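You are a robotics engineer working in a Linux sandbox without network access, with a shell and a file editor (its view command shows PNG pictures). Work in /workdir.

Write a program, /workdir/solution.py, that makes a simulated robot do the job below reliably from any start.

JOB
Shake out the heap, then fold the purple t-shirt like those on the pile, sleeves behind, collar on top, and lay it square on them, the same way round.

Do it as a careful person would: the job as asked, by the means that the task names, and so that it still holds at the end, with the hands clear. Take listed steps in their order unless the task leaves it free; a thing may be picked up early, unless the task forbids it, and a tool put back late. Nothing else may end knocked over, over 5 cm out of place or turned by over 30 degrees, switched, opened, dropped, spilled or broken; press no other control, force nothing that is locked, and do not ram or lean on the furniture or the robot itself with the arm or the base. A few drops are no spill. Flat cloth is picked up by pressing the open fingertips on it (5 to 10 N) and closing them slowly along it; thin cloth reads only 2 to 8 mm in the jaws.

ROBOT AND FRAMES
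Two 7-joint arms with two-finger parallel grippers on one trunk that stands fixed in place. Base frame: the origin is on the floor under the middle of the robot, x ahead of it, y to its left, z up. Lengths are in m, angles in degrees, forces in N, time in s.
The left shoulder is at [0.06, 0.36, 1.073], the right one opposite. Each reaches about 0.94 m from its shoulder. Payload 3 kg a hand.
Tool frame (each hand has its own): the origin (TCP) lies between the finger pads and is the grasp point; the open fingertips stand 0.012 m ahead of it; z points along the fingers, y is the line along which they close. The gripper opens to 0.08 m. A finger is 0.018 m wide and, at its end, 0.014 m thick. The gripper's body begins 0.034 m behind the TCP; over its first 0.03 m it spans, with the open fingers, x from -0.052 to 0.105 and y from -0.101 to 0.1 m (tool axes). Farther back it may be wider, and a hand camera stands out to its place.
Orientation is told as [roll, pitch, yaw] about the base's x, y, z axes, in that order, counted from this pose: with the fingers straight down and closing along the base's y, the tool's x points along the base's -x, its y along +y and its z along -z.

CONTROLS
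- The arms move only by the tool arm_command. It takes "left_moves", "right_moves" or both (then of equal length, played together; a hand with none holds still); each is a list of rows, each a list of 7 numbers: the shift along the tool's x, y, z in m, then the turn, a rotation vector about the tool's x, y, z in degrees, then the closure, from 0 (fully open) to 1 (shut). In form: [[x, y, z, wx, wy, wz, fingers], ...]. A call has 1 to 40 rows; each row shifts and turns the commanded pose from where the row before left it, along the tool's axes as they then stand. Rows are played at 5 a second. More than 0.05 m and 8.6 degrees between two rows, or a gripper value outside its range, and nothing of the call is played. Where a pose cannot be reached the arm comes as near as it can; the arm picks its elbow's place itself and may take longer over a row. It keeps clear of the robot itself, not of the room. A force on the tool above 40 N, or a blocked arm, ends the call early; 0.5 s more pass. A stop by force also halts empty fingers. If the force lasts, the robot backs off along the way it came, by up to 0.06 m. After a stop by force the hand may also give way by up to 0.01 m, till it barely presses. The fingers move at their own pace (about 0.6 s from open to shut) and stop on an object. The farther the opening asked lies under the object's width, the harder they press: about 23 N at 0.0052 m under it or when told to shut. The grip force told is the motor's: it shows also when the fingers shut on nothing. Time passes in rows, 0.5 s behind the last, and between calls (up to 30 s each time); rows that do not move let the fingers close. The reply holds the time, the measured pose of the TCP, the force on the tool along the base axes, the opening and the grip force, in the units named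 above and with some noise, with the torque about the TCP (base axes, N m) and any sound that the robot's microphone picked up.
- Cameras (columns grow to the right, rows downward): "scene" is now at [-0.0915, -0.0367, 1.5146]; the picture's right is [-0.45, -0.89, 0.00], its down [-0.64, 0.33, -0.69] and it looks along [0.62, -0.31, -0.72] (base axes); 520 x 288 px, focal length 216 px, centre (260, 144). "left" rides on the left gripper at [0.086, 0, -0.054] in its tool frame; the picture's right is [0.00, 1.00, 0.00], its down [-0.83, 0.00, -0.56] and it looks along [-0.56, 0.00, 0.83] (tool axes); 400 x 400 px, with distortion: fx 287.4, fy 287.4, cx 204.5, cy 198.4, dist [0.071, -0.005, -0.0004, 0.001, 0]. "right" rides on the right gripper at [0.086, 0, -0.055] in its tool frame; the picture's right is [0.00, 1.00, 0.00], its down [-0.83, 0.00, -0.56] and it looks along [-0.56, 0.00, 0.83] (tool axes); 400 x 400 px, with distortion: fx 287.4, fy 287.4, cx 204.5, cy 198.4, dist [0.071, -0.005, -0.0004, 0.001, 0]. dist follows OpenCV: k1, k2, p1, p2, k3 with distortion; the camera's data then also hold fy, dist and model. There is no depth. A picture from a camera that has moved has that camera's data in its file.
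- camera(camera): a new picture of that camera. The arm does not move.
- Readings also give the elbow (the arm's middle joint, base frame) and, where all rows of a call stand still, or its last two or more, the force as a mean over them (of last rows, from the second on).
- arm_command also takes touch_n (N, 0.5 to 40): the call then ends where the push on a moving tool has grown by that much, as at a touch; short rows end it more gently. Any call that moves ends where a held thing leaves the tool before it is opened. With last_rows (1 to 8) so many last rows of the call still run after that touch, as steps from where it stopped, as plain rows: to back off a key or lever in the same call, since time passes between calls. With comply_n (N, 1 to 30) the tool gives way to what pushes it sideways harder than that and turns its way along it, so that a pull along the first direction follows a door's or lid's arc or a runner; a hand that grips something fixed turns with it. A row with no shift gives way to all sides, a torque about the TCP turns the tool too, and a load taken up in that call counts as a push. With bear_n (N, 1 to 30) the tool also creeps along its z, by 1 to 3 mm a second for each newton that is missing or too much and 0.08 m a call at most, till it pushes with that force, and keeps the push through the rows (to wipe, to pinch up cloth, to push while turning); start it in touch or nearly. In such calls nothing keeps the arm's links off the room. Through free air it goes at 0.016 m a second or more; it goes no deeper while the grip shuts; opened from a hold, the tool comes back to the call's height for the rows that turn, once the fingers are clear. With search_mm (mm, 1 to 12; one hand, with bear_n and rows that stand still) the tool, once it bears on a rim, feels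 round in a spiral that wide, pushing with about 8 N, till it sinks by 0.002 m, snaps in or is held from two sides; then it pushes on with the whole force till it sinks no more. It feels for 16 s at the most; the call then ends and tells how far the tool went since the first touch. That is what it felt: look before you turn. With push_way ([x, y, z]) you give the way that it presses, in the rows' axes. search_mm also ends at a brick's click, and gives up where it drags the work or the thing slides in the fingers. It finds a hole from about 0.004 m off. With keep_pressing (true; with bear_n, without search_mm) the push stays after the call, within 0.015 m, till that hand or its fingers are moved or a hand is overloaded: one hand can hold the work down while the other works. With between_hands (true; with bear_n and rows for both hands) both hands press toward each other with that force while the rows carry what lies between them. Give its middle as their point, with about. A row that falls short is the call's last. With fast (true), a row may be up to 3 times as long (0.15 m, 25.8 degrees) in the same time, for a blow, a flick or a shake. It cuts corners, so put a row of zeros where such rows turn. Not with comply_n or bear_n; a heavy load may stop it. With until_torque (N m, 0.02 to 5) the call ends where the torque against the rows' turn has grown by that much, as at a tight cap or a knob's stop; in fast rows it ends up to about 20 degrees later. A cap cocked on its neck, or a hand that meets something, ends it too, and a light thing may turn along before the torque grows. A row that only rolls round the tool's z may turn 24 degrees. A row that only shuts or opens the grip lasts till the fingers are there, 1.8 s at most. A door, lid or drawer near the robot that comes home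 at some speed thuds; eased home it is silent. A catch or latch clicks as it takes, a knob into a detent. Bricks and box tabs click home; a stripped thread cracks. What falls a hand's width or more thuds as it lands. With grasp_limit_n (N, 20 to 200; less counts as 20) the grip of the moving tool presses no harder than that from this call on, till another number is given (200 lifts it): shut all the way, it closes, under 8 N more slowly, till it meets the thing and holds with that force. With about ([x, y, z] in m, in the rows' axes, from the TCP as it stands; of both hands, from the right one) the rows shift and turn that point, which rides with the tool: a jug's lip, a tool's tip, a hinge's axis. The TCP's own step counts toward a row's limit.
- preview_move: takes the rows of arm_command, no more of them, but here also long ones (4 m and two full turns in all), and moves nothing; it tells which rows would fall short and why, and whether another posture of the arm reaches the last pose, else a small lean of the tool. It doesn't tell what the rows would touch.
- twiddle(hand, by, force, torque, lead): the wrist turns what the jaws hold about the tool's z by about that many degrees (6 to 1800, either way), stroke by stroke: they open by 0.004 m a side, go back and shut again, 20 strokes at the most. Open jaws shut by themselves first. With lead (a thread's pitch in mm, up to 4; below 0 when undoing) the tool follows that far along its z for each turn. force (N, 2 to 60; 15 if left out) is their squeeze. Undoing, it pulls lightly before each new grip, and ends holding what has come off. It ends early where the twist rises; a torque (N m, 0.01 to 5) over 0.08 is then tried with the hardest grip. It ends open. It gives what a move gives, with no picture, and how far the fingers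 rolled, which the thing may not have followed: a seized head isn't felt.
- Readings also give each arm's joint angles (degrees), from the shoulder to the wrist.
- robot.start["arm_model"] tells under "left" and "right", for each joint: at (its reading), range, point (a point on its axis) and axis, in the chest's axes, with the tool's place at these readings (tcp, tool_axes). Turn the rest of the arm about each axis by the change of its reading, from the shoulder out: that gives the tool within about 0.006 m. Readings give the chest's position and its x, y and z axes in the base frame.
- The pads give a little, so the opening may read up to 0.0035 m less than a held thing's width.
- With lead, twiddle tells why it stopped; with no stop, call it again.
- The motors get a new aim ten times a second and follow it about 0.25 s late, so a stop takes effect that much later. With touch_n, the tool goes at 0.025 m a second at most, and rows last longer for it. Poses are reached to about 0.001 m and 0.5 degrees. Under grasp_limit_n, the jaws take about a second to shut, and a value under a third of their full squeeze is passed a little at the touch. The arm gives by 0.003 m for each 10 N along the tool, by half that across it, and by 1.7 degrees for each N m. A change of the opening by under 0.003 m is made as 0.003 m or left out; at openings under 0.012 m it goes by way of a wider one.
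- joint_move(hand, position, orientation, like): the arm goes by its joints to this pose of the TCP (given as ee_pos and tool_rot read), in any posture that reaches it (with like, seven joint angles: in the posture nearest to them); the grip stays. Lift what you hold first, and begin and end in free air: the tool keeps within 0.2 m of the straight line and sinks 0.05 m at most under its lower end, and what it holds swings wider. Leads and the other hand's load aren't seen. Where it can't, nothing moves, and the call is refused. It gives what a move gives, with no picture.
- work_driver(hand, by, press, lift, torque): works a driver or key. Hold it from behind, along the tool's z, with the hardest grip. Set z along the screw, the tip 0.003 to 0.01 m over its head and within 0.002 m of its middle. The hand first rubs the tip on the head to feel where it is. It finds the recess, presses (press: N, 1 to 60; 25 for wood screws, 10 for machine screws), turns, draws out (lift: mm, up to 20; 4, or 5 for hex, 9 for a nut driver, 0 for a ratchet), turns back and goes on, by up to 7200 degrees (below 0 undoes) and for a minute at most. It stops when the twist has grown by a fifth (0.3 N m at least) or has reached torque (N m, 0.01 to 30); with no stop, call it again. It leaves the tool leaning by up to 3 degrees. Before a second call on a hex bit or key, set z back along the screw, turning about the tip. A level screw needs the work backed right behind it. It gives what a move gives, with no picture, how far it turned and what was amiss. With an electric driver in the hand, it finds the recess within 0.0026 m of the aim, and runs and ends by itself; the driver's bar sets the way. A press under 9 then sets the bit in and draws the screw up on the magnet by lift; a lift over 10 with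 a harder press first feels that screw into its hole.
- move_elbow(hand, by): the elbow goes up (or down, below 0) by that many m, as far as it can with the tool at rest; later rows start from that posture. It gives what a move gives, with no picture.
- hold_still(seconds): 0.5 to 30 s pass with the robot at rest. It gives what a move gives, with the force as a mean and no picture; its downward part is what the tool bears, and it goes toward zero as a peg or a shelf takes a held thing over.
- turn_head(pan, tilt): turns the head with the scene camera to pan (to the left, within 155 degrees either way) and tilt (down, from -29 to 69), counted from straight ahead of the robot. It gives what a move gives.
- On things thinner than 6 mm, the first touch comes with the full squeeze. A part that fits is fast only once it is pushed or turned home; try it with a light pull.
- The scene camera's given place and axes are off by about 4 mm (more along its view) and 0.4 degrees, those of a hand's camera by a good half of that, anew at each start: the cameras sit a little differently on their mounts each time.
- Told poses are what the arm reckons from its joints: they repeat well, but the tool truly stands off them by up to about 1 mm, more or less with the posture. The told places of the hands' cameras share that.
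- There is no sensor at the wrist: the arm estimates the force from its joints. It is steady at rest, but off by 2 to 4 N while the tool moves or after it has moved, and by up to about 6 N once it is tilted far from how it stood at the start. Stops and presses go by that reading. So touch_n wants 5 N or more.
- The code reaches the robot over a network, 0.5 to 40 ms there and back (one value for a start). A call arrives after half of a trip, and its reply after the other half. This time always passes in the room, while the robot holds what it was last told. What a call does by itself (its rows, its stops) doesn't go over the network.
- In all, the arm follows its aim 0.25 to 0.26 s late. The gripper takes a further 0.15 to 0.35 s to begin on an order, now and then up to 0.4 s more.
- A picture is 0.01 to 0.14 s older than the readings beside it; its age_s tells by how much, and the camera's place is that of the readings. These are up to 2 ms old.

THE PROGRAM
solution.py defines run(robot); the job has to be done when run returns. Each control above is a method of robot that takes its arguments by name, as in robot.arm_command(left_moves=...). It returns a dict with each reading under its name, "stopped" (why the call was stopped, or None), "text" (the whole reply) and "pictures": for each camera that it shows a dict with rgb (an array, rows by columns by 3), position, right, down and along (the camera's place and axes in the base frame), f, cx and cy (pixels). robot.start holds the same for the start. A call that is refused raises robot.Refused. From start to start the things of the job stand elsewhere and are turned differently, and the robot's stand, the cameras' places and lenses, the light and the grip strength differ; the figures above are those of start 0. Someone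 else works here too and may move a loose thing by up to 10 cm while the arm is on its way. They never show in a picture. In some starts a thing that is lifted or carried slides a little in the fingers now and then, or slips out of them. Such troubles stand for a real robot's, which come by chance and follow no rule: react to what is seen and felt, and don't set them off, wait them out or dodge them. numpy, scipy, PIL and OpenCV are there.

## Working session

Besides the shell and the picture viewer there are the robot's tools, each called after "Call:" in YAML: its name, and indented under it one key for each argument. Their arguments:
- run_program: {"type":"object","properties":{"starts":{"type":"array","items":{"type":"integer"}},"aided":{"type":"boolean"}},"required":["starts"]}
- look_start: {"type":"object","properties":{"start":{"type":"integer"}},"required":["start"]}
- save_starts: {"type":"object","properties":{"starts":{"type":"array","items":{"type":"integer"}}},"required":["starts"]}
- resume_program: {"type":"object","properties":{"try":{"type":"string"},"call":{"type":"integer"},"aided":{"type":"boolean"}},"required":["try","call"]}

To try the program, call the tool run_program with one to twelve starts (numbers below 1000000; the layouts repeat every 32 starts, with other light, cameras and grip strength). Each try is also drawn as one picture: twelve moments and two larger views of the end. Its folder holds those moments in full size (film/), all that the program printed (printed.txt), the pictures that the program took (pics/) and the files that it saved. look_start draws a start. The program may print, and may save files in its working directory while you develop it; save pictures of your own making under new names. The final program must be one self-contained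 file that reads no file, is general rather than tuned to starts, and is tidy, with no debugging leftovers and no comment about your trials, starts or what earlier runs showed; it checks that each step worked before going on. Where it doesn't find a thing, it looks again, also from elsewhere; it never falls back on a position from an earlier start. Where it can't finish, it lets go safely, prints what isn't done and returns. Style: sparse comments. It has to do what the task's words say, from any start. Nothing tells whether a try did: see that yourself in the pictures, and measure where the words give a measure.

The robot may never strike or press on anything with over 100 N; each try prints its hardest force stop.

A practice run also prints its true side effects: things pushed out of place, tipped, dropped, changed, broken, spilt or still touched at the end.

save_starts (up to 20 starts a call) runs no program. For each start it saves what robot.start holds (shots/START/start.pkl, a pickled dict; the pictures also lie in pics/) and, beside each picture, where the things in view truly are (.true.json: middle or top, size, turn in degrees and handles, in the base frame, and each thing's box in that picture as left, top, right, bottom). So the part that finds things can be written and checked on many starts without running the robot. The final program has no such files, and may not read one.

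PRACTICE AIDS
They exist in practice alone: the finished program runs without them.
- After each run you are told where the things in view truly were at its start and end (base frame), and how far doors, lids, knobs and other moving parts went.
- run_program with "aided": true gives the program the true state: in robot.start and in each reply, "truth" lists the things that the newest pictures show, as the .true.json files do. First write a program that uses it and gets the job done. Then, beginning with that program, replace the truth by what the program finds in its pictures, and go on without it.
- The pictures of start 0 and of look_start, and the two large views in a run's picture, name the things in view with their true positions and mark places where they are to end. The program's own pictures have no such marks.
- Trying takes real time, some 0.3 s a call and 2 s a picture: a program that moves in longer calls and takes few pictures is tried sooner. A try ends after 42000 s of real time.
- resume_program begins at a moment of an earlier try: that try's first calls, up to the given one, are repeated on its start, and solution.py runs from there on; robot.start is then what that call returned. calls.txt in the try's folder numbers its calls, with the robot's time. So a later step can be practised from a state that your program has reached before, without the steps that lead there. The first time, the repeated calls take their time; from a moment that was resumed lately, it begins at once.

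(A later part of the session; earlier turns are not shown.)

```bash
cd /workdir && sed -n 1,420p dev/job.py
```

```text
class Bench(Arms):
    """The arms at the table: looking at it, and taking hold of cloth."""

    def spot(self, depth, across, height):
        return at(self.table.place([depth, across]), self.top + height)

    def lack(self, p, R):
        """How much room the hand's body lacks to the table and to the bedpost beside the table's corner."""
        points = p + PALM @ R.T
        (depth, across), height = self.table.local(points).T, points[:, 2] - self.top
        post = np.linalg.norm([depth - 0.047, across + 0.06, np.maximum(height - 0.046, 0)], axis=0) - 0.032
        return max(0.012 - min(post.min(), np.maximum(height, -depth).min()), 0)

    def pose(self, hand, p, heading, tilt=0.0):
        R = lean(hand, p, aim(heading, tilt))
        p = at(p, max(p[2], self.top + 0.018 + 0.036 * abs(R[2, 1])))
        while self.lack(p, R) > 0:
            p = p + UP * 0.003
        return p, R

    def rest(self, hand):
        return self.spot(0.02, 0.3 - 0.38 * SIDE[hand], 0.3), aim(-50 * SIDE[hand]), 0.0

    def pair(self, depth, across, height, span, tilt=25):
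        return {h: self.pose(h, self.spot(depth, across - SIDE[h] * span / 2, height), self.table.heading - 60 * SIDE[h], tilt)
                for h in HANDS}

    def view(self, *hands, height=0.004):
        """The table as these hands' cameras show it, each place taken from the nearest that sees it."""
        sheets = [from_above(self.look(h), self.top + height) for h in hands]
        sheet = sheets[0]
        places = sheet.place(np.moveaxis(np.indices(sheet.seen.shape), 0, -1))
        far = [np.linalg.norm(places - self.pos(h), axis=-1) + 9 * ~s.seen for h, s in zip(hands, sheets)]
        sheet.rgb = np.choose(np.argmin(far, 0)[..., None], [s.rgb for s in sheets])
        sheet.seen = (np.min(far, 0) < 9) & (self.table.local(places)[..., 0] < 0.57)
        snap(sheet)  #D
        return sheet

    def overview(self, left=0.14, right=0.58, height=0.004, swing=0):
        apart = {h: (self.pos(h) + [0, 0.09 * SIDE[h], 0.06],) for h in HANDS if self.span() < 0.33}
        self.path(apart, {h: (self.spot(0.1, across, 0.45), aim(self.table.heading, -8), 0.0) for h, across in zip(HANDS, (left, right))})
        self.unwind("left")
        self.unwind("right", swing)
        return self.view(*HANDS, height=height)

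    def survey(self):
        self.top = 0.745
        self.move(left=([0.45, 0.04, 1.2], aim(0, -15)), right=([0.58, -0.64, 1.2], aim(0, -15)))
        left = self.look("left")
        self.table = Frame(*find_table(left, self.top))
        self.move(left=(self.spot(0.08, 0.1, 0.04), aim(0)))
        self.path(dict(left=(self.spot(0.08, 0.1, -0.01),), speed=0.012, ease=0), touch_n=5)
        self.top = self.pos("left")[2] - TIP - 0.0007 + 0.0003 * self.force("left")[2]
        self.table = Frame(*find_table(left, self.top))
        self.hem_line = max(0.035, self.table.local([0.7, 0.12])[1])
        self.home, self.size = find_pile(self.look("right"), self.top + 0.036)
        self.pile, self.ledge = self.home, dict.fromkeys((-90, 0, 90, 180), 0.0)
        self.note(self.robot.turn_head(pan=-12, tilt=28))
        self.move(left=(self.pos("left") + UP * 0.12,))
        dbg("survey", self.top, self.table, self.home, self.size)  #D

    def stance(self, hand, point, heading, freedom=30, tilt=0):
        """The rotation for a pinch: closing across heading as nearly as reach allows, both fingertips level."""
        p = at(point, self.top + TIP)

        def cost(option):
            flip, turn, slant = option
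            R = aim(heading + flip + turn, slant)
            return (2000 * (max(stretch(hand, p, R) - REACH, 0) + self.lack(p, R)) + abs(turn) / 3 + abs(slant - tilt) / 4
                    + flip / 12 + 3 * max(abs(wrist_turn(hand, p, heading + flip + turn)) - 138, 0))

        flip, turn, slant = min(((f, t, s) for f in (0, 180) for t in range(-freedom, freedom + 1, 15)
                                 for s in range(-36, 19, 6)), key=cost)
        return aim(heading + flip + turn, slant)

    def pinch(self, goals, opening=0.055, thickness=0.004):
        """Presses the open fingertips down and closes them along the cloth; goals gives each hand its stance."""
        closure = 1 - opening / 0.08
        turned = {h: self.stance(h, *goal) for h, goal in goals.items()}
        low = {h: at(goals[h][0], self.top + thickness + 0.009 * abs(R[2, 0])) - TIP * R[:, 2] for h, R in turned.items()}
        crowded = len(low) == 2 and np.linalg.norm(low["left"] - low["right"]) < 0.33
        mark([g[0] for g in goals.values()])  #D
        self.path({h: (low[h] + [0, 0.09 * SIDE[h], 0.16], R, closure) for h, R in turned.items() if crowded},
                  {h: (low[h] + UP * 0.066, R, closure) for h, R in turned.items()} | {"speed": 0.2 if crowded else 0.4},
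                  {h: (low[h] + UP * 0.002,) for h in goals} | {"speed": 0.12})
        try:
            self.grip(goals, [*[closure] * round(1 + 250 * thickness), *np.arange(closure, 0.85, 0.09), 1, 1, 1], bear_n=6)
        except Trouble:
            self.path({h: (self.pos(h) + UP * 0.003,) for h in goals})
        self.squeeze(*goals)

    def squeeze(self, *hands):
        if min(self.state[h + "_grip_force"] for h in hands) < 14:
            self.grip(hands, [1] * 6)
        self.check(*hands)

    def check(self, *hands):
        for hand in hands:
            if self.width(hand) < 0.001:
                raise Trouble(f"the {hand} hand holds nothing")

    def release(self, *hands, rise=0.08):
        self.path({h: (self.pos(h) + UP * 0.002, None, 0.5) for h in hands},
                  {h: (self.pos(h) + UP * 0.01,) for h in hands} | {"rows": 3, "ease": 0},
                  {h: (self.pos(h) + UP * rise,) for h in hands} | {"speed": 0.2})


class PileWork(Bench):
    """The pile lies out of the left hand's reach, so it is slid to where it is needed and back."""

    def see_pile(self, near, topped=False):
        for height in (0.38, 0.52):
            heading = azimuth("right", near.origin)
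            self.move(right=(at(near.origin - 0.15 * height * way(heading), self.top + height), aim(heading, -15), 0.0))
            self.unwind("right")
            found = find_pile(self.look("right"), self.top + 0.036 + 0.01 * topped, topped)
            if found and abs(found[1] - self.size).max() < 0.08:
                self.pile = Frame(found[0].origin, near.heading + wrap(4 * (found[0].heading - near.heading)) / 4)
                dbg("pile", near, *found)  #D
                return
        raise Trouble("the pile is not in view")

    def pusher(self, pile, direction, gap, height, tilt):
        reach = self.size[direction % 180 // 90] / 2 + 0.016 + gap
        R = aim(pile.heading + direction, tilt)
        return at(pile.origin - reach * way(pile.heading + direction), self.top + height) - TIP * R[:, 2], R, 0.0

    def too_far(self, pile, direction, tilt=0):
        return stretch("right", *self.pusher(pile, direction, 0.025, 0.008, tilt)[:2]) - REACH - 0.012

    def push(self, arcs, tilt=0):
        """Pushes one side of the pile along the arcs with the open fingers; tells where it should then lie."""
        direction, low = arcs[0][0], 0.004 + 0.0001 * tilt
        course = [self.pile]
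        for _, length, bend in arcs:
            count = int(length / 0.022) + 1
            course += [pushed(course[-1], [(direction, length * (i + 1) / count, bend)]) for i in range(count)]

        def leg(pile, gap, height, **pace):
            return {"right": self.pusher(pile, direction, gap + self.ledge[direction], height, tilt)} | pace

        # The pads rise as they push, so that their friction does not jam the pile on the table.
        legs = [leg(course[0], 0.035, 0.11), leg(course[0], 0.035, 0.048, speed=0.15), leg(course[0], 0.035, low, speed=0.045, ease=0)]
        for i in range(0, len(course) - 1, 6):
            stroke = course[i:i + 7]
            legs += [leg(pile, 0, low + 0.0012 * j, speed=0.14 if j else 0.07, ease=0) for j, pile in enumerate(stroke)]
            legs += [leg(stroke[-1], 0.015, low + 0.0012 * len(stroke)), leg(stroke[-1], 0.015, low, rows=2)]
        self.path(*legs[:-1], leg(course[-1], 0.03, 0.02), leg(course[-1], 0.035, 0.13))
        return course[-1]

    def nudge(self, goal, choices, topped=False):
        """Makes the first push of the best plan toward goal, if any helps; a long one ends short, to be finished after a look."""
        arcs, miss = min((plan_pushes(self.pile, goal, directions) for directions in choices), key=lambda plan: plan[1])
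        dbg("plan", arcs, miss, offset(self.pile, goal))  #D
        arcs = [arc for arc in arcs if arc[1] > 0.005]
        if not arcs or miss > np.linalg.norm(offset(self.pile, goal)) - 0.007:
            return False
        direction = arcs[0][0]
        total = sum(length for d, length, _ in arcs if d == direction)
        share = 1 - 0.03 / total if total > 0.08 else 1
        expected = self.push([(d, length * share, bend) for d, length, bend in arcs if d == direction], TT * topped)
        self.see_pile(expected, topped)
        self.ledge[direction] += np.clip((self.pile.origin - expected.origin) @ way(expected.heading + direction), -0.008, 0.03)
        return True

    def drag(self, goal):
        """Draws the pile toward goal with the fingertips pressed on its top."""
        step = at(goal - self.pile.origin, 0) * 1.1
        p = at(self.pile.origin, self.top + 0.04 + TIP) + 0.04 * unit(step)
        R = self.stance("right", p, azimuth("right", p))
        self.path({"right": (p + UP * 0.05, R, 0.0)}, {"right": (p + UP * 0.004,), "speed": 0.1})
        self.path({"right": (p,), "rows": 5}, {"right": (p + step,), "speed": 0.06}, bear_n=14)
        self.move(right=(self.pos("right") + UP * 0.06,))
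        return Frame(goal, self.pile.heading)

    def park_pile(self):
        """Makes room for the length of the shirt."""
        corners = self.pile.place(self.size / 2 * [[1, -1], [-1, -1]])
        lack = self.hem_line + 0.735 - self.table.local(corners)[:, 1].min()
        if lack > 0.015:
            turn = np.clip(self.table.heading + 4 - self.pile.heading, -100 * lack, 100 * lack)
            length = lack - 0.002 * abs(turn)
            self.pile = self.push([(-90, length, turn / length)])
            self.see_pile(self.pile)  #D

    def fetch_pile(self, goal):
        self.see_pile(self.pile)
        for _ in range(7):
            if np.linalg.norm(self.pile.origin - goal.origin) < 0.1:
                if not self.nudge(goal, [(90, 90), (0,), (180,)]):
                    return
            elif self.too_far(self.pile, 90) > 0 or plan_pushes(self.pile, goal, (90, 90))[1] > 0.02:
                back = way((goal.heading + self.pile.heading) / 2 - 88)
                starts = [Frame(goal.origin + run * back, self.pile.heading) for run in np.arange(0.3, 0.1, -0.01)]
                self.see_pile(self.drag(min(starts, key=lambda pile: max(self.too_far(pile, 90), -0.02)).origin))
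            else:
                self.nudge(goal, [(90, 90)])
        raise Trouble("the pile would not come within reach of both hands")

    def return_pile(self, topped):
        self.see_pile(self.pile, topped)
        for _ in range(8):
            sides = [d for d in (0, 180, 90) if self.too_far(self.pile, d, TT * topped) < 0]
            choices = [(-90, -90, d) for d in sides if d != 90] + [(d, -90, -90) for d in sides if d != 90] + [(d,) for d in sides]
            if not self.nudge(self.home, choices or [(-90, -90)], topped):
                break
        if np.linalg.norm(offset(self.pile, self.home)) > 0.04:
            raise Trouble("the pile is not back in its place")


class Opening(PileWork):
    """From the heap to a hold by one hem corner and the shoulder above it."""

    def pick_up(self):
        """Takes the heap by its top, or a shirt that lies flatter by a corner."""
        sheet = self.overview()
        mask = ndimage.binary_fill_holes(cloth(sheet))
        middle = sheet.place(np.unravel_index(np.argmax(ndimage.distance_transform_edt(mask)), mask.shape))[:2]
        if mask.sum() * CELL ** 2 < 0.08:
            self.path(dict(left=self.rest("left"), right=self.pose("right", at(middle, self.top + 0.16), 0) + (0.0,)),
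                      dict(right=(at(middle, self.top + 0.042),), speed=0.2))
            self.grip(["right"], [0.4, 1, 1, 1, 1, 1])
            if self.width("right") > 0.001:
                return
            sheet = self.overview()

        def merit(p, inward, sharp):
            depth, across = self.table.local(p).T
            handy = (np.linalg.norm(p - SHOULDER["right"][:2], axis=1) < 0.78) & (depth > 0.02) & (across > 0.1)
            clear = (abs(self.pile.local(p)) > self.size / 2 + 0.06).any(1)
            return np.linalg.norm(p - middle, axis=1) + 0.04 * sharp + handy + clear

        tip, inward = best_corner(sheet, merit)
        self.move(left=self.rest("left"))
        self.pinch({"right": (tip + 0.03 * inward, bearing(inward))}, opening=0.07)

    def shake(self):
        """Lifts the shirt in the right hand, shakes it and tells how far it hangs down."""
        top = self.spot(0.15, 0.27, 0.85)
        jolts = [dict(right=(top - UP * dip,), speed=0.6, ease=0) for dip in (0.11, 0, 0.11, 0)]
        self.path(dict(right=(at(self.pos("right"), max(self.pos("right")[2], self.top + 0.13)),), ease=0.2),
                  dict(right=self.pose("right", top, azimuth("right", top), 40), left=self.rest("left")), *jolts, dict(rows=2))
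        self.check("right")
        sheet = upright(self.look("scene"), top + [0, 0.1, 0], top - [0, 0.1, 0])
        length = top[2] - sheet.points(cloth(sheet))[:, 2].min()
        dbg("length", length)  #D
        return length

    def take_tail(self, hand, length):
        """Trails the lowest end of the hanging shirt on the table and pinches that."""
        toward = self.table.heading - 90
        start = self.table.place([0.15, 0.11 if hand == "left" else 0.16])
        end = start + min(length, 0.4) * way(toward)
        watch = {hand: (at(start + 0.05 * way(toward), self.top + 0.27), aim(toward if hand == "left" else 0, -8), 0.0)}
        trail = dict(right=self.pose("right", at(end, self.top + max(length - 0.19, 0.15)), azimuth("right", end), 20), speed=0.25)
        self.path(dict(right=self.pose("right", at(start, self.top + length + 0.05), azimuth("right", start), 30), speed=0.3),
                  watch | trail)
        if hand == "right":
            self.path(dict(right=(at(end, self.top + 0.2), aim(0))), dict(right=(at(end, self.top + 0.21), None, 0.0), rows=4), watch)
        tip, inward = best_corner(self.view(hand), lambda p, inward, sharp: 0.04 * sharp - p @ way(toward))
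        self.pinch({hand: (tip + 0.02 * inward, toward + np.clip(wrap(bearing(inward) - toward), -45, 45), 45)})

    def spread(self, span, widest):
        """Holds the shirt up, shakes it and draws it taut."""
        low = min(self.pos(h)[2] for h in HANDS)
        jolts = [self.pair(0.1, 0.32, height, span) | {"speed": 0.6, "ease": 0} for height in (0.64, 0.74)]
        self.path({h: (self.pos(h) + UP * 0.12,) for h in HANDS if self.pos(h)[2] < low + 0.05} | {"ease": 0.2},
                  self.pair(0.1, 0.32, 0.74, span), *jolts, {"rows": 2})
        self.raise_elbows()
        while True:
            self.check(*HANDS)
            mask = cloth(upright(self.look("scene"), self.pos("left"), self.pos("right")))
            sag = np.argmax(mask[:, 265:285].any(1)) * CELL
            pull = (self.force("left") - self.force("right"))[:2] @ self.table.axes[1] / 2
            dbg("spread", span, sag, pull)  #D
            if sag < 0.014 or pull > 3.0 or span > widest - 0.005:
                return Hang(mask, span)
            span = min(span + np.clip(0.7 * sag, 0.015, 0.04), widest)
            self.path(self.pair(0.1, 0.32, 0.74, span) | {"speed": 0.15, "rows": 3})

    def watch(self, hand, goal):
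        """Lets go with this hand and looks at a place with its camera."""
        self.release(hand, rise=0.04)
        heading = np.clip(azimuth(hand, goal), -35, 35)
        self.move(**{hand: self.pose(hand, at(goal - 0.05 * way(heading), self.top + 0.3), heading, -12) + (0.0,)})
        return self.view(hand)

    def take_corner(self, hand, hang, sideways):
        """Trails the shirt onto the table and moves one hand over to a corner that hangs free."""
        span, (along, depth) = hang.span, hang.corner(sideways)
        expected = unit([1, -sideways]) @ self.table.axes
        across = np.clip(0.3 - 0.08 * SIDE[hand] - along, max(span / 2 - 0.08, 0.2), span / 2 + 0.1)
        self.path(self.pair(-0.03, max(across, 0.28), depth + 0.1, span),
                  self.pair(-0.03, max(across, 0.28), depth - 0.03, span) | {"speed": 0.25},
                  self.pair(0.33, across, max(depth - 0.2, 0.15), span, 10) | {"speed": 0.25})
        goal = self.table.place([0.06, across + along])
        tip, inward = best_corner(self.watch(hand, goal), lambda p, inward, sharp:
                                  0.06 * sharp + 0.06 * inward @ expected - np.linalg.norm(p - goal, axis=1) / 2 - 0.4 * p[:, 0])
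        point = tip + 0.02 * inward
        point += self.table.axes[0] * max(0.015 - self.table.local(point)[0], 0)
        self.pinch({hand: (point, np.clip(bearing(inward), -45, 45), 45)})
        span = np.hypot(depth, along - SIDE[hand] * span / 2) - 0.025
        return self.spread(span - 0.01, min(span + 0.08, 0.8))

    def take_shoulder(self, hang):
        """Lays the shirt toward the robot, so that its far layer is on top, and takes the shoulder of that layer."""
        span, depth, across = hang.span, hang.corner()[1], hang.span / 2 - 0.04
        self.path(self.pair(0.33, across, depth + 0.05, span) | {"speed": 0.3},
                  self.pair(0.0, across, 0.17, span, 0) | {"speed": 0.22})
        goal = self.table.place([0.27, 0.43])
        tip, inward = best_corner(self.watch("right", goal), lambda p, inward, sharp:
                                  -abs(self.table.local(p) - [0.33, 0.43]) @ [0.2, 1] - 0.05 * (inward[:, 0] > 0))
        self.pinch({"right": (tip + 0.02 * inward, 115, 15)}, opening=0.05)
        return self.spread(0.6, 0.67)

    def hang_by_tails(self, fewest):
        """Shakes the shirt and takes its lowest end until it hangs at full length; the left hand takes the last one."""
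        if not 0.001 < self.width("right") < 0.025:
            self.pick_up()
            fewest = 0
        length = self.shake()
        for count in range(3):
            if length > 0.745 and count >= fewest:
                break
            self.take_tail("right", length)
            length = self.shake()
        self.take_tail("left", length)
        return self.spread(min(self.span() + 0.04, 0.75), 0.8)

    def open_out(self):
        hang = self.hang_by_tails(1)
        for _ in range(7):
            hold = hang.hold()
            dbg("hold", hold)  #D
            if hold == "hem and shoulder":
                return
            if hold == "tangle":
                break
            if hold == "hem and far cuff":
                hang = self.take_shoulder(hang)
            elif hold == "cuff and far hem":
                hang = self.take_corner("right", hang, 0.2)
            else:
                hang = self.take_corner("left", hang, -0.8 if hold == "cuffs" else 0.0)
        raise Trouble("the shirt did not open out")


class Job(Opening):
    def lay_out(self, hem):
        """Draws the shirt over the table's front edge until it lies flat; the left hand holds it hem from its middle."""
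        depth = next(d for d in np.arange(0.37, 0.2, -0.005)
                     if np.linalg.norm(self.table.place([d, self.hem_line]) - SHOULDER["left"][:2]) < 0.845)
        shirt = Frame(self.table.place([depth - FOLD, self.hem_line + 0.005]), self.table.heading + 5)
        held = {"left": (hem, 0.015), "right": (FOLD, 0.01 + np.sqrt(self.span() ** 2 - (hem - FOLD) ** 2))}

        def leg(back, height, farthest, **pace):
            return {h: self.pose(h, at(shirt.place([min(u - back, farthest), v]), self.top + height), shirt.heading - 75 * SIDE[h])
                    for h, (u, v) in held.items()} | pace

        self.path(leg(0, 0.58, -0.28, speed=0.3), leg(0, 0.24, -0.28, speed=0.3),
                  leg(0.07, 0.14, FOLD + 0.015, speed=0.2, ease=0.3), leg(0, 0.025, FOLD, speed=0.15))
        self.check(*HANDS)
        self.release(*HANDS)
        return Frame(shirt.place([0.02, 0]), shirt.heading)

    def inspect(self, guess):
        """Looks at the laid shirt: its frame, its inner points in that, whether the print shows, and how far it is off flat."""
        sheet = self.overview()
        mask = ndimage.binary_fill_holes(cloth(sheet))
        body = RIM[(RIM[:, 0] < 0.1) & (RIM[:, 0] > -0.28)]
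        shirt, misses = fit_pattern(sheet, mask, guess, body)
        outline = shirt.local(sheet.outline(mask))
        crease = np.array([outline[abs(outline[:, 1] - v) < 0.02, 0].max(initial=0) for v in np.arange(0.1, 0.65, 0.1)])
        printed = (abs(shirt.local(sheet.points(sheet.seen & ~purple(sheet.rgb))) - [-0.02, 0.43]) < [0.1, 0.11]).all(1).sum()
        dbg("flat", guess, shirt, np.percentile(abs(misses), [50, 90, 100]), crease, printed)  #D
        mark(shirt.place(RIM), 1)  #D
        error = max(np.percentile(abs(misses), 90), np.abs(crease - FOLD).max() - 0.005)
        return shirt, shirt.local(sheet.points(ndimage.distance_transform_edt(mask) * CELL > 0.016)), printed > 60, error

    def turn_over(self, shirt, inner):
        """Lifts the shirt by the near fold line and lays it on its other face, which folds that side in."""
        line = inner[abs(inner[:, 0] + FOLD) < 0.004, 1]
        if len(line) == 0 or np.ptp(line) < 0.5:
            raise Trouble("the shirt lies crumpled")
        self.pinch({"left": (shirt.place([-FOLD, line.min()]), shirt.heading - 90, 0),
                    "right": (shirt.place([-FOLD, line.max() - 0.004]), shirt.heading + 90, 0, -6)}, opening=0.045)
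        self.spread(self.span() - 0.005, 0.66)
        return self.lay_out(FOLD)

    def fold_side(self, shirt, inner):
        """Draws the shirt nearer by its near side and folds that in, with its sleeve."""
        on_table = inner[(self.table.local(shirt.place(inner)) > [0.022, 0.02]).all(1) & (inner[:, 0] > -0.31)]
        held = {h: on_table[np.argmin((on_table - corner) @ unit(inward) + 0.3 * np.linalg.norm(on_table - corner, axis=1))]
                for h, corner, inward in (("left", HEM * [-1, 1], [1, 1]), ("right", CUFF * [-1, 1], [1, -0.2]))}
        line = np.median([inner[abs(inner[:, 1] - v) < 0.02, 0].max() for v in np.arange(0.3, 0.6, 0.05)]) + 0.016 - 2 * FOLD
        dbg("side", held, line)  #D
        tilts = {"left": -24, "right": 0}
        self.pinch({h: (shirt.place(held[h]), shirt.heading - 80 * SIDE[h], 0, tilts[h]) for h in HANDS}, opening=0.04)
        shirt = Frame(self.table.place([0.005 - line, self.table.local(shirt.origin)[1]]), self.table.heading + 5)

        def leg(outward, upward, height, short=0.0, **pace):
            roll = Rot.from_rotvec([0, 15, 0], degrees=True).as_matrix()
            return {h: (at(shirt.place([line + outward * (u - line) - short, v]), self.top + height + upward * abs(u - line)),
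                        roll @ aim(shirt.heading - 80 * SIDE[h], tilts[h])) for h, (u, v) in held.items()} | pace

        self.path({h: (self.pos(h) + UP * 0.02,) for h in HANDS} | {"speed": 0.1}, leg(1, 0, 0.035, -0.01, speed=0.12),
                  leg(0.6, 0.6, 0.02, speed=0.2, ease=0.2), leg(0, 0.88, 0.005, 0.01, speed=0.2, ease=0),
                  leg(-0.6, 0.5, 0.015, 0.025, speed=0.15, ease=0), leg(-1, 0, 0.03, 0.03, speed=0.12, ease=0.3))
        self.check(*HANDS)
        self.release(*HANDS)
        return Frame(shirt.place([line + FOLD, 0]), shirt.heading)

    def end_corners(self, sheet, shirt, end, inset=0.02):
        """Points just inside the near and the far corner at the hem's end (-1) or the collar's (1)."""
        inner = shirt.local(sheet.points(ndimage.distance_transform_edt(ndimage.binary_fill_holes(cloth(sheet))) * CELL > inset))
        inner = inner[abs(inner[:, 0]) < 0.16]
        if not len(inner):
            raise Trouble("the shirt is not where it was laid")
```

```bash
cd /workdir && sed -n 420,540p dev/job.py; cat dev/vis.py dev/shirt.py dev/pile.py dev/dbg.py
```

```text
            raise Trouble("the shirt is not where it was laid")
        return {h: inner[np.argmax(inner @ [-SIDE[h], end])] for h in HANDS}

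    def fold_across(self, shirt):
        """Draws the strip to the left by its hem and lays the hem just short of the shoulders."""
        sheet = self.overview(height=0.008, swing=35)
        hem, shoulders = (self.end_corners(sheet, shirt, end) for end in (-1, 1))
        length = np.mean([shoulders[h][1] - hem[h][1] for h in HANDS])
        dbg("strip", hem, shoulders, length)  #D
        self.pinch({h: (shirt.place(hem[h]), shirt.heading - 15 - 43 * SIDE[h], 0, 6) for h in HANDS}, 0.045, 0.008)
        end = shirt.local(self.table.place([0.16, 0.3]))[1]

        def leg(back, height, tilt, **pace):
            return {h: self.pose(h, at(shirt.place([hem[h][0], end - back * length]), self.top + 0.035 + height * length),
                                 shirt.heading - (25 + tilt) * SIDE[h], tilt) for h in HANDS} | pace

        self.path({h: (self.pos(h) + UP * 0.08,) for h in HANDS} | {"speed": 0.12, "ease": 0.2}, leg(0.56, 0.58, 32, speed=0.18))
        self.check(*HANDS)
        sheet = from_above(self.look("scene"), self.top + 0.008)
        snap(sheet)  #D
        shoulders = self.end_corners(sheet, shirt, 1)
        dbg("drawn", end, shoulders)  #D
        end = np.clip(np.mean([shoulders[h][1] for h in HANDS]), end - 0.05, end + 0.08) - 0.015
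        self.path(leg(0.5, 0.44, 22, speed=0.2, ease=0.2), leg(0.22, 0.24, 14, speed=0.2, ease=0), leg(0, 0, 12, speed=0.15, ease=0.3))
        self.look("scene")  #D
        self.release(*HANDS)

    def lay_legs(self, pile, span, length):
        """Hand places that lay the hanging packet on the pile, folded edge first."""
        return [{h: at(pile.place([0.12 - back, -SIDE[h] * span / 2]), self.top + 0.065 + height) for h in HANDS}
                for back, height in ((length - 0.01, length), (length - 0.02, length - 0.04), (0.42 * length, 0.47 * length), (0, 0))]

    def handy_place(self, packet):
        """Where the pile is in reach of both hands, safely on the table and clear of the packet."""
        def cost(pile):
            first, *_, last = [leg["left"] for leg in self.lay_legs(pile, 0.24, 0.3)]
            reach = max(np.linalg.norm(first - SHOULDER["left"]), np.linalg.norm(last - SHOULDER["left"]), 0.86)
            return reach + 0.01 * max(-72 - azimuth("left", first), 0) - 0.2 * self.table.local(pile.origin)[0] + 0.0003 * pile.heading

        options = []
        for heading in range(5, 40, 3):
            for depth in np.arange(0.09, 0.2, 0.01):
                places = (Frame(self.table.place([depth, across]), heading) for across in np.arange(0.4, 1.2, 0.005))
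                options.append(next(p for p in places if (abs(p.local(packet)) > self.size / 2 + 0.012).any(1).all()))
        dbg("handy", min(map(cost, options)), min(options, key=cost))  #D
        return min(options, key=cost)

    def take_packet(self, shirt, corners):
        """Pinches hem and shoulders together at both corners and lifts the packet."""
        self.pinch({h: (shirt.place(corners[h] - [0, 0.012]), shirt.heading - 20 * SIDE[h], 0, 6 + 12 * SIDE[h]) for h in HANDS}, 0.055, 0.016)
        self.path({h: (self.pos(h) + UP * 0.05,) for h in HANDS} | {"speed": 0.12, "ease": 0.2},
                  {h: self.pose(h, at(shirt.place(corners[h] - [0, 0.12]), self.top + 0.22), shirt.heading - 30 * SIDE[h], 12 + 18 * SIDE[h])
                   for h in HANDS} | {"speed": 0.15})
        self.check(*HANDS)

    def lay_packet(self, pile, span, length, rise=0.0):
        legs = [{h: self.pose(h, leg[h] + UP * rise, pile.heading - 90 - 20 * SIDE[h], 8 + 14 * SIDE[h]) for h in HANDS}
                for leg in self.lay_legs(pile, span, length)]
        middle = (self.pos("left") + self.pos("right")) / 2
        turned = {h: self.pose(h, at(middle[:2] - [0.08, 0.06] - SIDE[h] * span / 2 * way(pile.heading / 2 - 43), self.top + length + 0.08),
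                               pile.heading / 2 - 43 - 25 * SIDE[h], 12 + 18 * SIDE[h]) for h in HANDS}
        self.path(turned | {"speed": 0.15, "ease": 0.3}, legs[0] | {"speed": 0.15}, {"rows": 3})
        self.check(*HANDS)
        self.look("scene")  #D
        self.path(legs[1] | {"speed": 0.1}, legs[2] | {"speed": 0.15, "ease": 0.2}, legs[3] | {"speed": 0.12, "ease": 0.3})
        self.look("scene")  #D
        self.release(*HANDS)

    def stack(self, shirt):
        sheet = self.overview(0.12, 0.5, 0.012)
        outline = sheet.outline(cloth(sheet))
        corners = self.end_corners(sheet, shirt, 1)
        span = np.linalg.norm(corners["left"] - corners["right"])
        length = np.mean([corners[h][1] for h in HANDS]) - np.percentile(shirt.local(outline)[:, 1], 8)
        dbg("packet", corners, self.end_corners(sheet, shirt, -1), length)  #D
        self.move(left=self.rest("left"))
        self.fetch_pile(self.handy_place(outline[::5]))
        self.take_packet(shirt, self.end_corners(self.overview(0.12, 0.5, 0.012, 35), shirt, 1))
        self.lay_packet(self.pile, span, length)
        self.move(left=self.rest("left"), right=(at(self.pile.origin - [0.05, 0], self.top + 0.42), aim(0, -18), 0.0))
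        self.view("right", height=0.05)

    def make_strip(self):
        """Ends with the shirt face down, both sides and sleeves folded onto its back."""
        self.open_out()
        shirt, inner, printed, error = self.inspect(self.lay_out(HEM[0] - 0.015))
        for count in range(4):
            shirt, inner, printed, error = self.inspect(self.turn_over(shirt, inner))
            if not printed and error < 0.025:
                return self.fold_side(shirt, inner)
            if error > 0.08:
                break
        raise Trouble("the shirt would not lie flat")


def run(robot):
    job = Job(robot)
    job.survey()
    try:
        job.park_pile()
        for attempt in range(3):
            try:
                shirt = job.make_strip()
                break
            except Trouble as trouble:
                print("again:", trouble)
                if job.state["time"] > 130: raise
                job.release("left", rise=0.02)
        job.fold_across(shirt)
        job.stack(shirt)
        job.return_pile(True)
    except Trouble as trouble:
        print("not done:", trouble)
        job.look("scene")


class Sheet:
    """A picture redrawn on a plane: cell (row, column) lies at origin + (row * rows + column * columns) * CELL."""

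    def __init__(self, pic, origin, rows, columns, size):
        self.origin, self.axes = np.asarray(origin, float), np.array([rows, columns], float)
        cells = np.moveaxis(np.indices([int(s / CELL) for s in size]), 0, -1)
        self.uv = project(pic, self.place(cells)).astype(np.float32)
        self.rgb = self.draw(pic["rgb"])
        self.seen = self.draw(clear_view(pic).astype(np.uint8) * 255) > 250

    def draw(self, image):
        return cv2.remap(image, self.uv[..., 0], self.uv[..., 1], cv2.INTER_LINEAR)

    def place(self, cells):
        return self.origin + np.asarray(cells) * CELL @ self.axes

    def cell(self, points):
        points = np.asarray(points, float)
        n = points.shape[-1]
        return (points - self.origin[:n]) @ self.axes[:, :n].T / CELL

    def points(self, mask):
        return self.place(np.argwhere(mask))

    def outline(self, mask):
        contours = cv2.findContours(mask.astype(np.uint8), cv2.RETR_EXTERNAL, cv2.CHAIN_APPROX_NONE)[0]
        return self.place(max(contours, key=len)[:, 0, ::-1])

    def sample(self, image, points):
        return ndimage.map_coordinates(image.astype(np.float32), np.moveaxis(self.cell(points), -1, 0), order=1, mode="nearest")


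def clear_view(pic):
    seen = np.ones(pic["rgb"].shape[:2], np.uint8)
    seen[:3], seen[-3:], seen[:, :3], seen[:, -3:] = 0, 0, 0, 0
    for corners in pic.get("fingers", ()):
        cv2.fillConvexPoly(seen, cv2.convexHull(project(pic, corners).astype(np.int32)), 0)
    return seen > 0


def finger_corners(p, R, width):
    shape = np.array([(x, y, z) for x in (-0.012, 0.012) for z, ys in ((0.015, (-0.003, 0.017)), (-0.036, (0.003, 0.04)))
                      for y in ys]) + [0, width / 2, 0]
    return [p + (shape * [1, s, 1]) @ R.T for s in (1, -1)]


def from_above(pic, z):
    return Sheet(pic, [1.15, 0.45, z], [-1, 0, 0], [0, -1, 0], (0.9, 1.6))


def fit_box(points):
    """Middle, heading of the long side (away from the robot) and (length, width) of the tightest rectangle."""
    middle, size, angle = cv2.minAreaRect((np.asarray(points)[:, :2] * 1000).astype(np.float32))
    if size[0] < size[1]:
        size, angle = size[::-1], angle + 90
    return np.array(middle) / 1000, (angle + 90) % 180 - 90, np.array(size) / 1000


def find_table(pic, z):
    """Front left corner of the table and the heading of its left edge."""
    sheet = from_above(pic, z)
    tone = cv2.GaussianBlur(np.log(sheet.rgb.astype(np.float32) + 20), (0, 0), 1.5)
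    step = np.hypot(*np.gradient(tone, axis=(0, 1))).max(-1)
    plain = ndimage.binary_erosion(sheet.seen & (step < 0.036), iterations=8)
    labels, count = ndimage.label(plain)
    ahead = sheet.place(np.moveaxis(np.indices(plain.shape), 0, -1))
    inner = labels[plain & (ahead[..., 0] > 0.52) & (ahead[..., 1] < 0.1) & ~purple(sheet.rgb)]
    if len(inner) < 1000:
        return None
    top = labels == np.argmax(np.bincount(inner))
    border = top & ~ndimage.binary_erosion(top) & ndimage.binary_erosion(sheet.seen, iterations=14)
    normals = np.stack(np.gradient(ndimage.gaussian_filter(top.astype(np.float32), 3)), -1)[border]
    rim = sheet.points(border)[:, :2]
    best = None
    for heading in np.arange(-15, 15.1, 0.25):
        votes, corner = [], np.zeros(2)
        for outward in (way(heading + 180), way(heading + 90)):
            facing = normals @ outward > 0.9 * np.linalg.norm(normals, axis=1)
            counts, edges = np.histogram(rim[facing] @ outward, np.arange(-1, 1, CELL))
            counts = ndimage.gaussian_filter1d(counts.astype(float), 1.0)
            votes.append(counts.max())
            corner += outward * (edges[np.argmax(counts)] + 11 * CELL)
        if best is None or sum(votes) > sum(best[0]):
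            best = votes, corner, heading
    return best[1:] if min(best[0]) > 10 else None


def find_pile(pic, z, topped=False):
    """Middle, heading and (length, width) of the pile, which is topped once the purple shirt lies on it."""
    sheet = from_above(pic, z)
    r, g, b = np.moveaxis(np.log(cv2.GaussianBlur(sheet.rgb, (0, 0), 1.0).astype(np.float32) + 8), -1, 0)
    yellow = g - b
    wood = np.percentile(yellow[sheet.seen & ~purple(sheet.rgb)], 35)
    mask = sheet.seen & (yellow > wood + 0.36) & (r - g < 0.5 * yellow) & (r > g - 0.1) & (g > np.median(g[sheet.seen]) - 0.4)
    if topped:
        mask = ndimage.binary_closing(mask | sheet.seen & purple(sheet.rgb), iterations=3)
    mask = largest(ndimage.binary_opening(ndimage.binary_fill_holes(mask), iterations=3))
    if mask.sum() * CELL ** 2 < 0.04:
        return None
    middle, heading, size = fit_box(sheet.outline(mask))
    return Frame(middle, heading), size


# The flat shirt, as (across from its middle line, up from its hem).
HEM, CUFF, NECK = np.array([0.233, 0.0]), np.array([0.345, 0.522]), np.array([0.074, 0.672])
HALF = np.array([HEM, (0.233, 0.395), (0.275, 0.378), CUFF, (0.088, 0.654), NECK, (0.04, 0.652)])
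PATTERN = np.vstack([HALF, HALF[::-1] * [-1, 1]])
RIM = np.vstack([np.linspace(p, q, int(np.linalg.norm(q - p) / 0.02), endpoint=False)
                 for p, q in zip(PATTERN, np.roll(PATTERN, -1, 0))])
FOLD = 0.138


def upright(pic, a, b):
    """The picture on the upright plane through a and b; columns run from a toward b."""
    along = unit(at(b - a, 0))
    return Sheet(pic, (a + b) / 2 - 0.55 * along, -UP, along, (0.9, 1.1))


def cloth(sheet):
    mask = largest(ndimage.binary_opening(purple(sheet.rgb) & sheet.seen, iterations=2))
    if mask.sum() * CELL ** 2 < 0.003:
        raise Trouble("the shirt is not in view")
    return mask


def best_corner(sheet, merit):
    """The point of the shirt's outline, and the way inward there, that merit(points, inward, sharpness) likes best."""
    mask = ndimage.binary_fill_holes(cloth(sheet))
    points = sheet.outline(mask)[:, :2]
    points = points[sheet.sample(ndimage.binary_erosion(sheet.seen, iterations=6), points) > 0.5]
    if not len(points):
        raise Trouble("no edge of the shirt is in view")
    soft = cv2.GaussianBlur(mask.astype(np.float32), (0, 0), 0.016 / CELL)
    inward = np.stack([sheet.sample(g, points) for g in np.gradient(soft)], -1) @ sheet.axes[:, :2]
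    inward /= np.linalg.norm(inward, axis=1, keepdims=True) + 1e-9
    best = np.argmax(merit(points, inward, 2 - 4 * sheet.sample(soft, points)))
    return points[best], inward[best]


class Hang:
    """The outline of a shirt that hangs taut between the hands, as (right of their middle, below them)."""

    def __init__(self, mask, span):
        self.points, self.span = np.argwhere(ndimage.binary_fill_holes(mask))[:, ::-1] * CELL - [0.55, 0], span

    def corner(self, sideways=0.0):
        return self.points[np.argmax(self.points @ [sideways, 1])]

    def depth(self, from_left):
        return self.points[abs(self.points[:, 0] + self.span / 2 - from_left) < 0.005, 1].max(initial=0)

    def hold(self):
        """What the left and the right hand have hold of."""
        along, depth = self.corner()
        area = len(self.points) * CELL ** 2
        foot = np.ptp(self.points[self.points[:, 1] > depth - 0.08, 0])
        left, right = self.depth(0.12), self.depth(self.span - 0.12)
        dbg("hang", self.span, along, depth, area, foot, self.depth(0.05), left, right)  #D
        if 0.495 < depth < 0.58 and foot > 0.33 and area > 0.19:
            return "cuffs"
        if self.span > 0.67 and 0.345 < depth < 0.49 and area > 0.14:
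            if left < 0.2:
                return "hem and far cuff"
            if right < 0.19:
                return "cuff and far hem"
        if 0.5 < self.span < 0.68 and depth > 0.44 and along > -0.02 and foot < 0.27 and area > 0.18:
            return "hem and shoulder" if depth < 0.58 and self.depth(0.06) > 0.33 else "pleated side"
        return "tangle"


def fit_pattern(sheet, mask, guess, rim):
    """The frame near guess that puts these pattern points on the outline, and each one's distance outside it."""
    outside = (ndimage.distance_transform_edt(~mask) - ndimage.distance_transform_edt(mask)) * CELL

    def frame(v):
        return Frame(guess.origin + v[:2], guess.heading + 100 * v[2])

    def misses(v):
        return sheet.sample(outside, frame(v).place(rim))

    fits = [optimize.least_squares(misses, [x, y, 0], bounds=(-0.14, 0.14), loss="cauchy", f_scale=0.005, max_nfev=30)
            for x in (-0.02, 0.02) for y in (-0.03, 0.02, 0.07)]
    best = min(fits, key=lambda fit: fit.cost)
    return frame(best.x), best.fun


def pushed(pile, arcs):
    """Where the pile lies after these pushes, each (direction from its heading, length, degrees of turn a metre)."""
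    for direction, length, bend in arcs:
        turn = length * bend
        pile = Frame(pile.origin + length * np.sinc(turn / 360) * way(pile.heading + direction + turn / 2), pile.heading + turn)
    return pile


def offset(pile, goal):
    return at(pile.origin - goal.origin, 0.003 * wrap(pile.heading - goal.heading))


def plan_pushes(pile, goal, directions):
    """The arcs in these directions that bring the pile nearest to goal, and how near that is."""
    def arcs(v):
        return [(direction, length, 1000 * bend) for direction, (length, bend) in zip(directions, v.reshape(-1, 2))]

    n = len(directions)
    fit = optimize.least_squares(lambda v: np.r_[offset(pushed(pile, arcs(v)), goal), 0.02 * v], [0.05, 0.0] * n,
                                 bounds=([0, -0.16] * n, [0.4, 0.16] * n))
    return arcs(fit.x), np.linalg.norm(fit.fun)


import sys, time
LOG = open("trace.txt", "w")
def _f(x):
    if isinstance(x, Frame): return "Frame(%s,%.1f)" % (_f(x.origin), x.heading)
    if isinstance(x, dict): return "{" + ",".join("%s:%s" % (k, _f(v)) for k, v in x.items()) + "}"
    if isinstance(x, (list, tuple, np.ndarray)): return "[" + ",".join(map(_f, x)) + "]"
    return "%.4g" % round(x, 4) if isinstance(x, (float, np.floating)) else str(x)
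def dbg(*a):
    print("#", *map(_f, a), file=LOG, flush=True)
LAST = []
def snap(sheet):
    im = sheet.rgb[..., ::-1].copy(); im[~sheet.seen] //= 3
    LAST[:] = [sheet, im, "v%03d.jpg" % CALLS[0]]
    cv2.imwrite(LAST[2], im, [cv2.IMWRITE_JPEG_QUALITY, 95])
def mark(points, r=4):
    if not LAST: return
    for c in LAST[0].cell(np.array(points)[:, :2]): cv2.circle(LAST[1], (int(c[1]), int(c[0])), r, (0, 255, 0) if r > 1 else (0, 0, 255), 1)
    cv2.imwrite(LAST[2], LAST[1], [cv2.IMWRITE_JPEG_QUALITY, 95])
_note = Arms.note
CALLS = [0]
def _noted(self, reply):
    _note(self, reply); CALLS[0] += 1
    f, names = sys._getframe(1), []
    while f and f.f_code.co_name != "run":
        if f.f_code.co_name not in ("play", "path", "move", "<listcomp>"): names.append(f.f_code.co_name)
        f = f.f_back
    s = self.state
    if reply.get("pictures") and names[0] == "look":
        print("%d %.1f %s %s" % (CALLS[0], s["time"], "<".join(names[:3]), list(reply["pictures"])), file=LOG)
        for x in reply.get("truth", []):
            if "purple" in x["name"]: print("    T", _f(x.get("own_corners")), _f(x.get("neck")), x.get("lies_open"), file=LOG)
            if "folded" in x["name"] and set(names) & {"see_pile", "stack", "return_pile"}: print("    P", x["name"][7], x["centre"], x["yaw"] + 90, file=LOG)
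    else:
        print("%d %.1f %s" % (CALLS[0], s["time"], "<".join(names[:3])), reply.get("stopped") or "", file=LOG)
        for h in HANDS:
            print("    " + h[0], _f(s[h + "_ee_pos"]), _f(np.round(s[h + "_tool_rot"])), "F", _f(s[h + "_contact_force"]), "w", s[h + "_width"], s[h + "_grip_force"], "e", _f(np.round(s[h + "_elbow"], 2)), "q", _f(np.round(s[h + "_joint angles"])), file=LOG)
        for l in s["text"].split("\n"):
            if l and not l.startswith(("left_", "right_", "chest", "head", "time", "taken", "left joints allow", "right joints allow", "stopped")): print("    !", l, file=LOG)
    LOG.flush()
    return reply
Arms.note = _noted
```

```bash
cd /workdir && cat build.sh ed.py mk.sh tr.py story.py dev/x2.py dev/x3.py; ls runs | tail -30; tail -30 runs/017_start4/printed.txt
```

```text
#!/bin/bash
cd /workdir
if [ "$1" = final ]; then cat dev/base.py dev/vis.py dev/shirt.py dev/pile.py dev/job.py | grep -v '#D$' > solution.py
else cat dev/base.py dev/vis.py dev/shirt.py dev/pile.py dev/job.py dev/dbg.py $1 > solution.py; fi
python3 -m py_compile solution.py
def swap(file, start, end, text):
    s=open(file).read(); a=s.index(start); b=s.index(end,a+1) if end else len(s)
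    open(file,'w').write(s[:a]+text+s[b:])
def sub(file, old, new):
    s=open(file).read(); assert s.count(old)>=1,(old,s.count(old)); open(file,'w').write(s.replace(old,new))
J,B,V,S='dev/job.py','dev/base.py','dev/vis.py','dev/shirt.py'
cd /workdir; for s in "$@"; do python3 mock.py $s > /tmp/m$s 2>&1 & done; wait; for s in "$@"; do echo == $s; tail -n 25 /tmp/m$s; grep -h '^#' mock/$s/trace.txt | grep 'packet\|handy\|plan' | cut -c1-150; done
import sys,re,glob
for a in sys.argv[1:]:
    run,calls=a.split(':'); want=set()
    for c in calls.split(','):
        c=c.split('-'); want|=set(range(int(c[0]),int(c[-1])+1))
    on=False; print('==',run)
    for l in open(glob.glob('runs/%s_*start%s*'%tuple(run.split('_')))[0]+'/trace.txt'):
        if re.match(r'\d+ ',l): on=int(l.split()[0]) in want
        if on and not l.startswith(('    T','    ! stops')): print(l.rstrip().replace('the force on the tool passed its limit','').replace('out of reach, approached as far as the arm can','OOR').split('(the readings')[0][:210])
from hang import *
def story(run,lo=0,hi=999,skip=('take_tail','pick_up','see_pile','shake','survey')):
    S=states(run); ims=[]
    for s,n in zip(S,S[1:]+[{'where':''}]):
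        if not max(lo,14)<=s['call']<=hi or any(k in s['where'] for k in skip): continue
        f=run+'/v%03d.jpg'%s['call']; im=None
        if 'spread' in s['where'] and 'spread' not in n['where']:
            sh=upright(load(s['file']),s['l'],s['r']); im=np.clip(sh.rgb[:350,50:500,::-1]*1.5,0,255).astype(np.uint8).copy()
            if s['T'] is not None:
                for k,c in enumerate(sh.cell(s['T'])): cv2.putText(im,'HHCCN'[k],(int(c[1])-54,int(c[0])+5),0,0.7,(0,200,0),2)
        elif os.path.exists(f): im=cv2.imread(f)[80:430,130:580].copy()
        if im is not None:
            cv2.putText(im,run.split('start')[1]+' %d'%s['call'],(3,340),0,0.8,(0,0,255),2); ims.append(im)
    return ims
if __name__=='__main__':
    cols=int(sys.argv[1]); ims=[]
    for a in sys.argv[2:]:
        a=a.split(':'); ims+=story(glob.glob('runs/%s_*start%s'%tuple(a[0].split('_')))[0],*map(int,a[1:]))
    mont(ims,'pics/m.png',cols,min(1.3,1800/450/cols))


def run(robot):
    job = Job(robot)
    job.survey()
    job.park_pile()
    job.pick_up()
    job.path(dict(right=(job.pos("right") + UP * 0.5,)), dict(right=job.pose("right", job.spot(0.5, 0.45, 0.45), 10, 50)),
             dict(right=job.pose("right", job.spot(0.52, 0.45, 0.2), 10, 50), speed=0.2))
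    job.release("right")
    shape = []
    def view(*hands, height=0.004):
        sheet = Bench.view(job, *hands, height=height)
        if shape:
            sheet.rgb[:] = (220, 190, 140); sheet.seen[:] = True
            cv2.fillPoly(sheet.rgb, [sheet.cell(shape[0])[:, ::-1].astype(np.int32)], (130, 100, 190))
        return sheet
    job.view = view
    job.check = lambda *h: None
    play = job.play
    def soft(*a, **k):
        t = time.time()
        try: return play(*a, **k)
        except Trouble as e: print(CALLS[0], e)
        finally: dbg("real", time.time() - t)
    job.play = soft
    shirt = Frame(job.table.place([0.143, job.hem_line]), job.table.heading + 5)
    shape[:] = [shirt.place([[-0.138, 0], [0.138, 0], [0.138, 0.63], [-0.138, 0.63]])]
    ec = job.end_corners
    def corners(sheet, s, end):
        try: return ec(sheet, s, end)
        except Trouble: return {h: [0, 0.27] for h in HANDS}
    job.end_corners = corners
    job.fold_across(shirt)
    shape[:] = [shirt.place([[-0.138, -0.035], [0.138, -0.035], [0.138, 0.285], [0.07, 0.325], [-0.07, 0.325], [-0.138, 0.285]])]
    job.stack(shirt)
    job.return_pile(True)


def run(robot):
    global TT
    import re
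    job = Job(robot)
    job.survey()
    H = job.table.heading + 5
    for swing in (35, 65):
        job.overview(swing=swing)
        pl = job.spot(0.03, job.hem_line + 0.015, 0.07); pr = pl + at(0.235 * way(H), 0)
        job.move(left=(pl + [0, 0.09, 0.1], aim(-45)), right=job.pose("right", pr + [0, -0.09, 0.1], 40, 12))
        for lh, lt in ((-58, 0), (-58, 12), (-70, 12), (-70, 18)):
            out = []
            for rh, rt in ((0, 12), (28, 12), (50, 18), (75, 18)):
                G = {"left": (pl, aim(H + lh, lt)), "right": (pr, lean("right", pr, aim(H + rh, rt), REACH + 0.012))}
                rows = {h + "_moves": [[*map(float, job.rot(h).T @ (p + [-0.03 * (h == "left"), 0, 0] - job.pos(h))), *map(float, Rot.from_matrix(job.rot(h).T @ R).as_rotvec(degrees=True)), 0.45]]
                        + [[*map(float, R.T @ [0.01 * (h == "left"), 0, 0]), 0, 0, 0, 0.45]] * 10 for h, (p, R) in G.items()}
                t = robot.preview_move(**rows)["text"]; m = re.search(r"rows? (\d+)", t)
                out.append((int(m[1]) - 4 if m else 9, "meet" in t))
            dbg("preview", swing, lh, lt, job.lack(at(pl, job.top + TIP), G["left"][1]), out)
    job.move(left=job.rest("left"))
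    for TT in (0, 0, 7, 7):
        dbg("case", TT)
        try:
            job.see_pile(job.drag(np.array([0.57, -0.68])))
            job.push([(0, 0.16, 0)], TT)
        except (Trouble, robot.Refused) as e:
            print(TT, e)
            job.move(right=(job.pos("right") + [-0.02, 0, 0.1],))
        job.see_pile(Frame([0.68, -0.68], job.pile.heading))
011_start10
011_start11
011_start2
011_start3
011_start4
011_start5
011_start6
011_start7
011_start8
011_start9
012_start0
012_start1
012_start2
012_start4
012_start5
012_start8
013_start0
013_start4
013_start9
014_start0
014_start2
014_start4
014_start9
015_start4
016_start0
016_start4
016_start7
016_start9
017_start4
017_start9
0 stopped in row 22 (right hand): the force on the tool passed its limit at 40 N (the readings are from after the stop); the commanded pose is now the measured one
0 stopped in row 4 (right hand): the force on the tool passed its limit at 40 N (the readings are from after the stop); the commanded pose is now the measured one
7 stopped in row 5 (right hand): the force on the tool passed its limit at 40 N (the readings are from after the stop); the commanded pose is now the measured one
```

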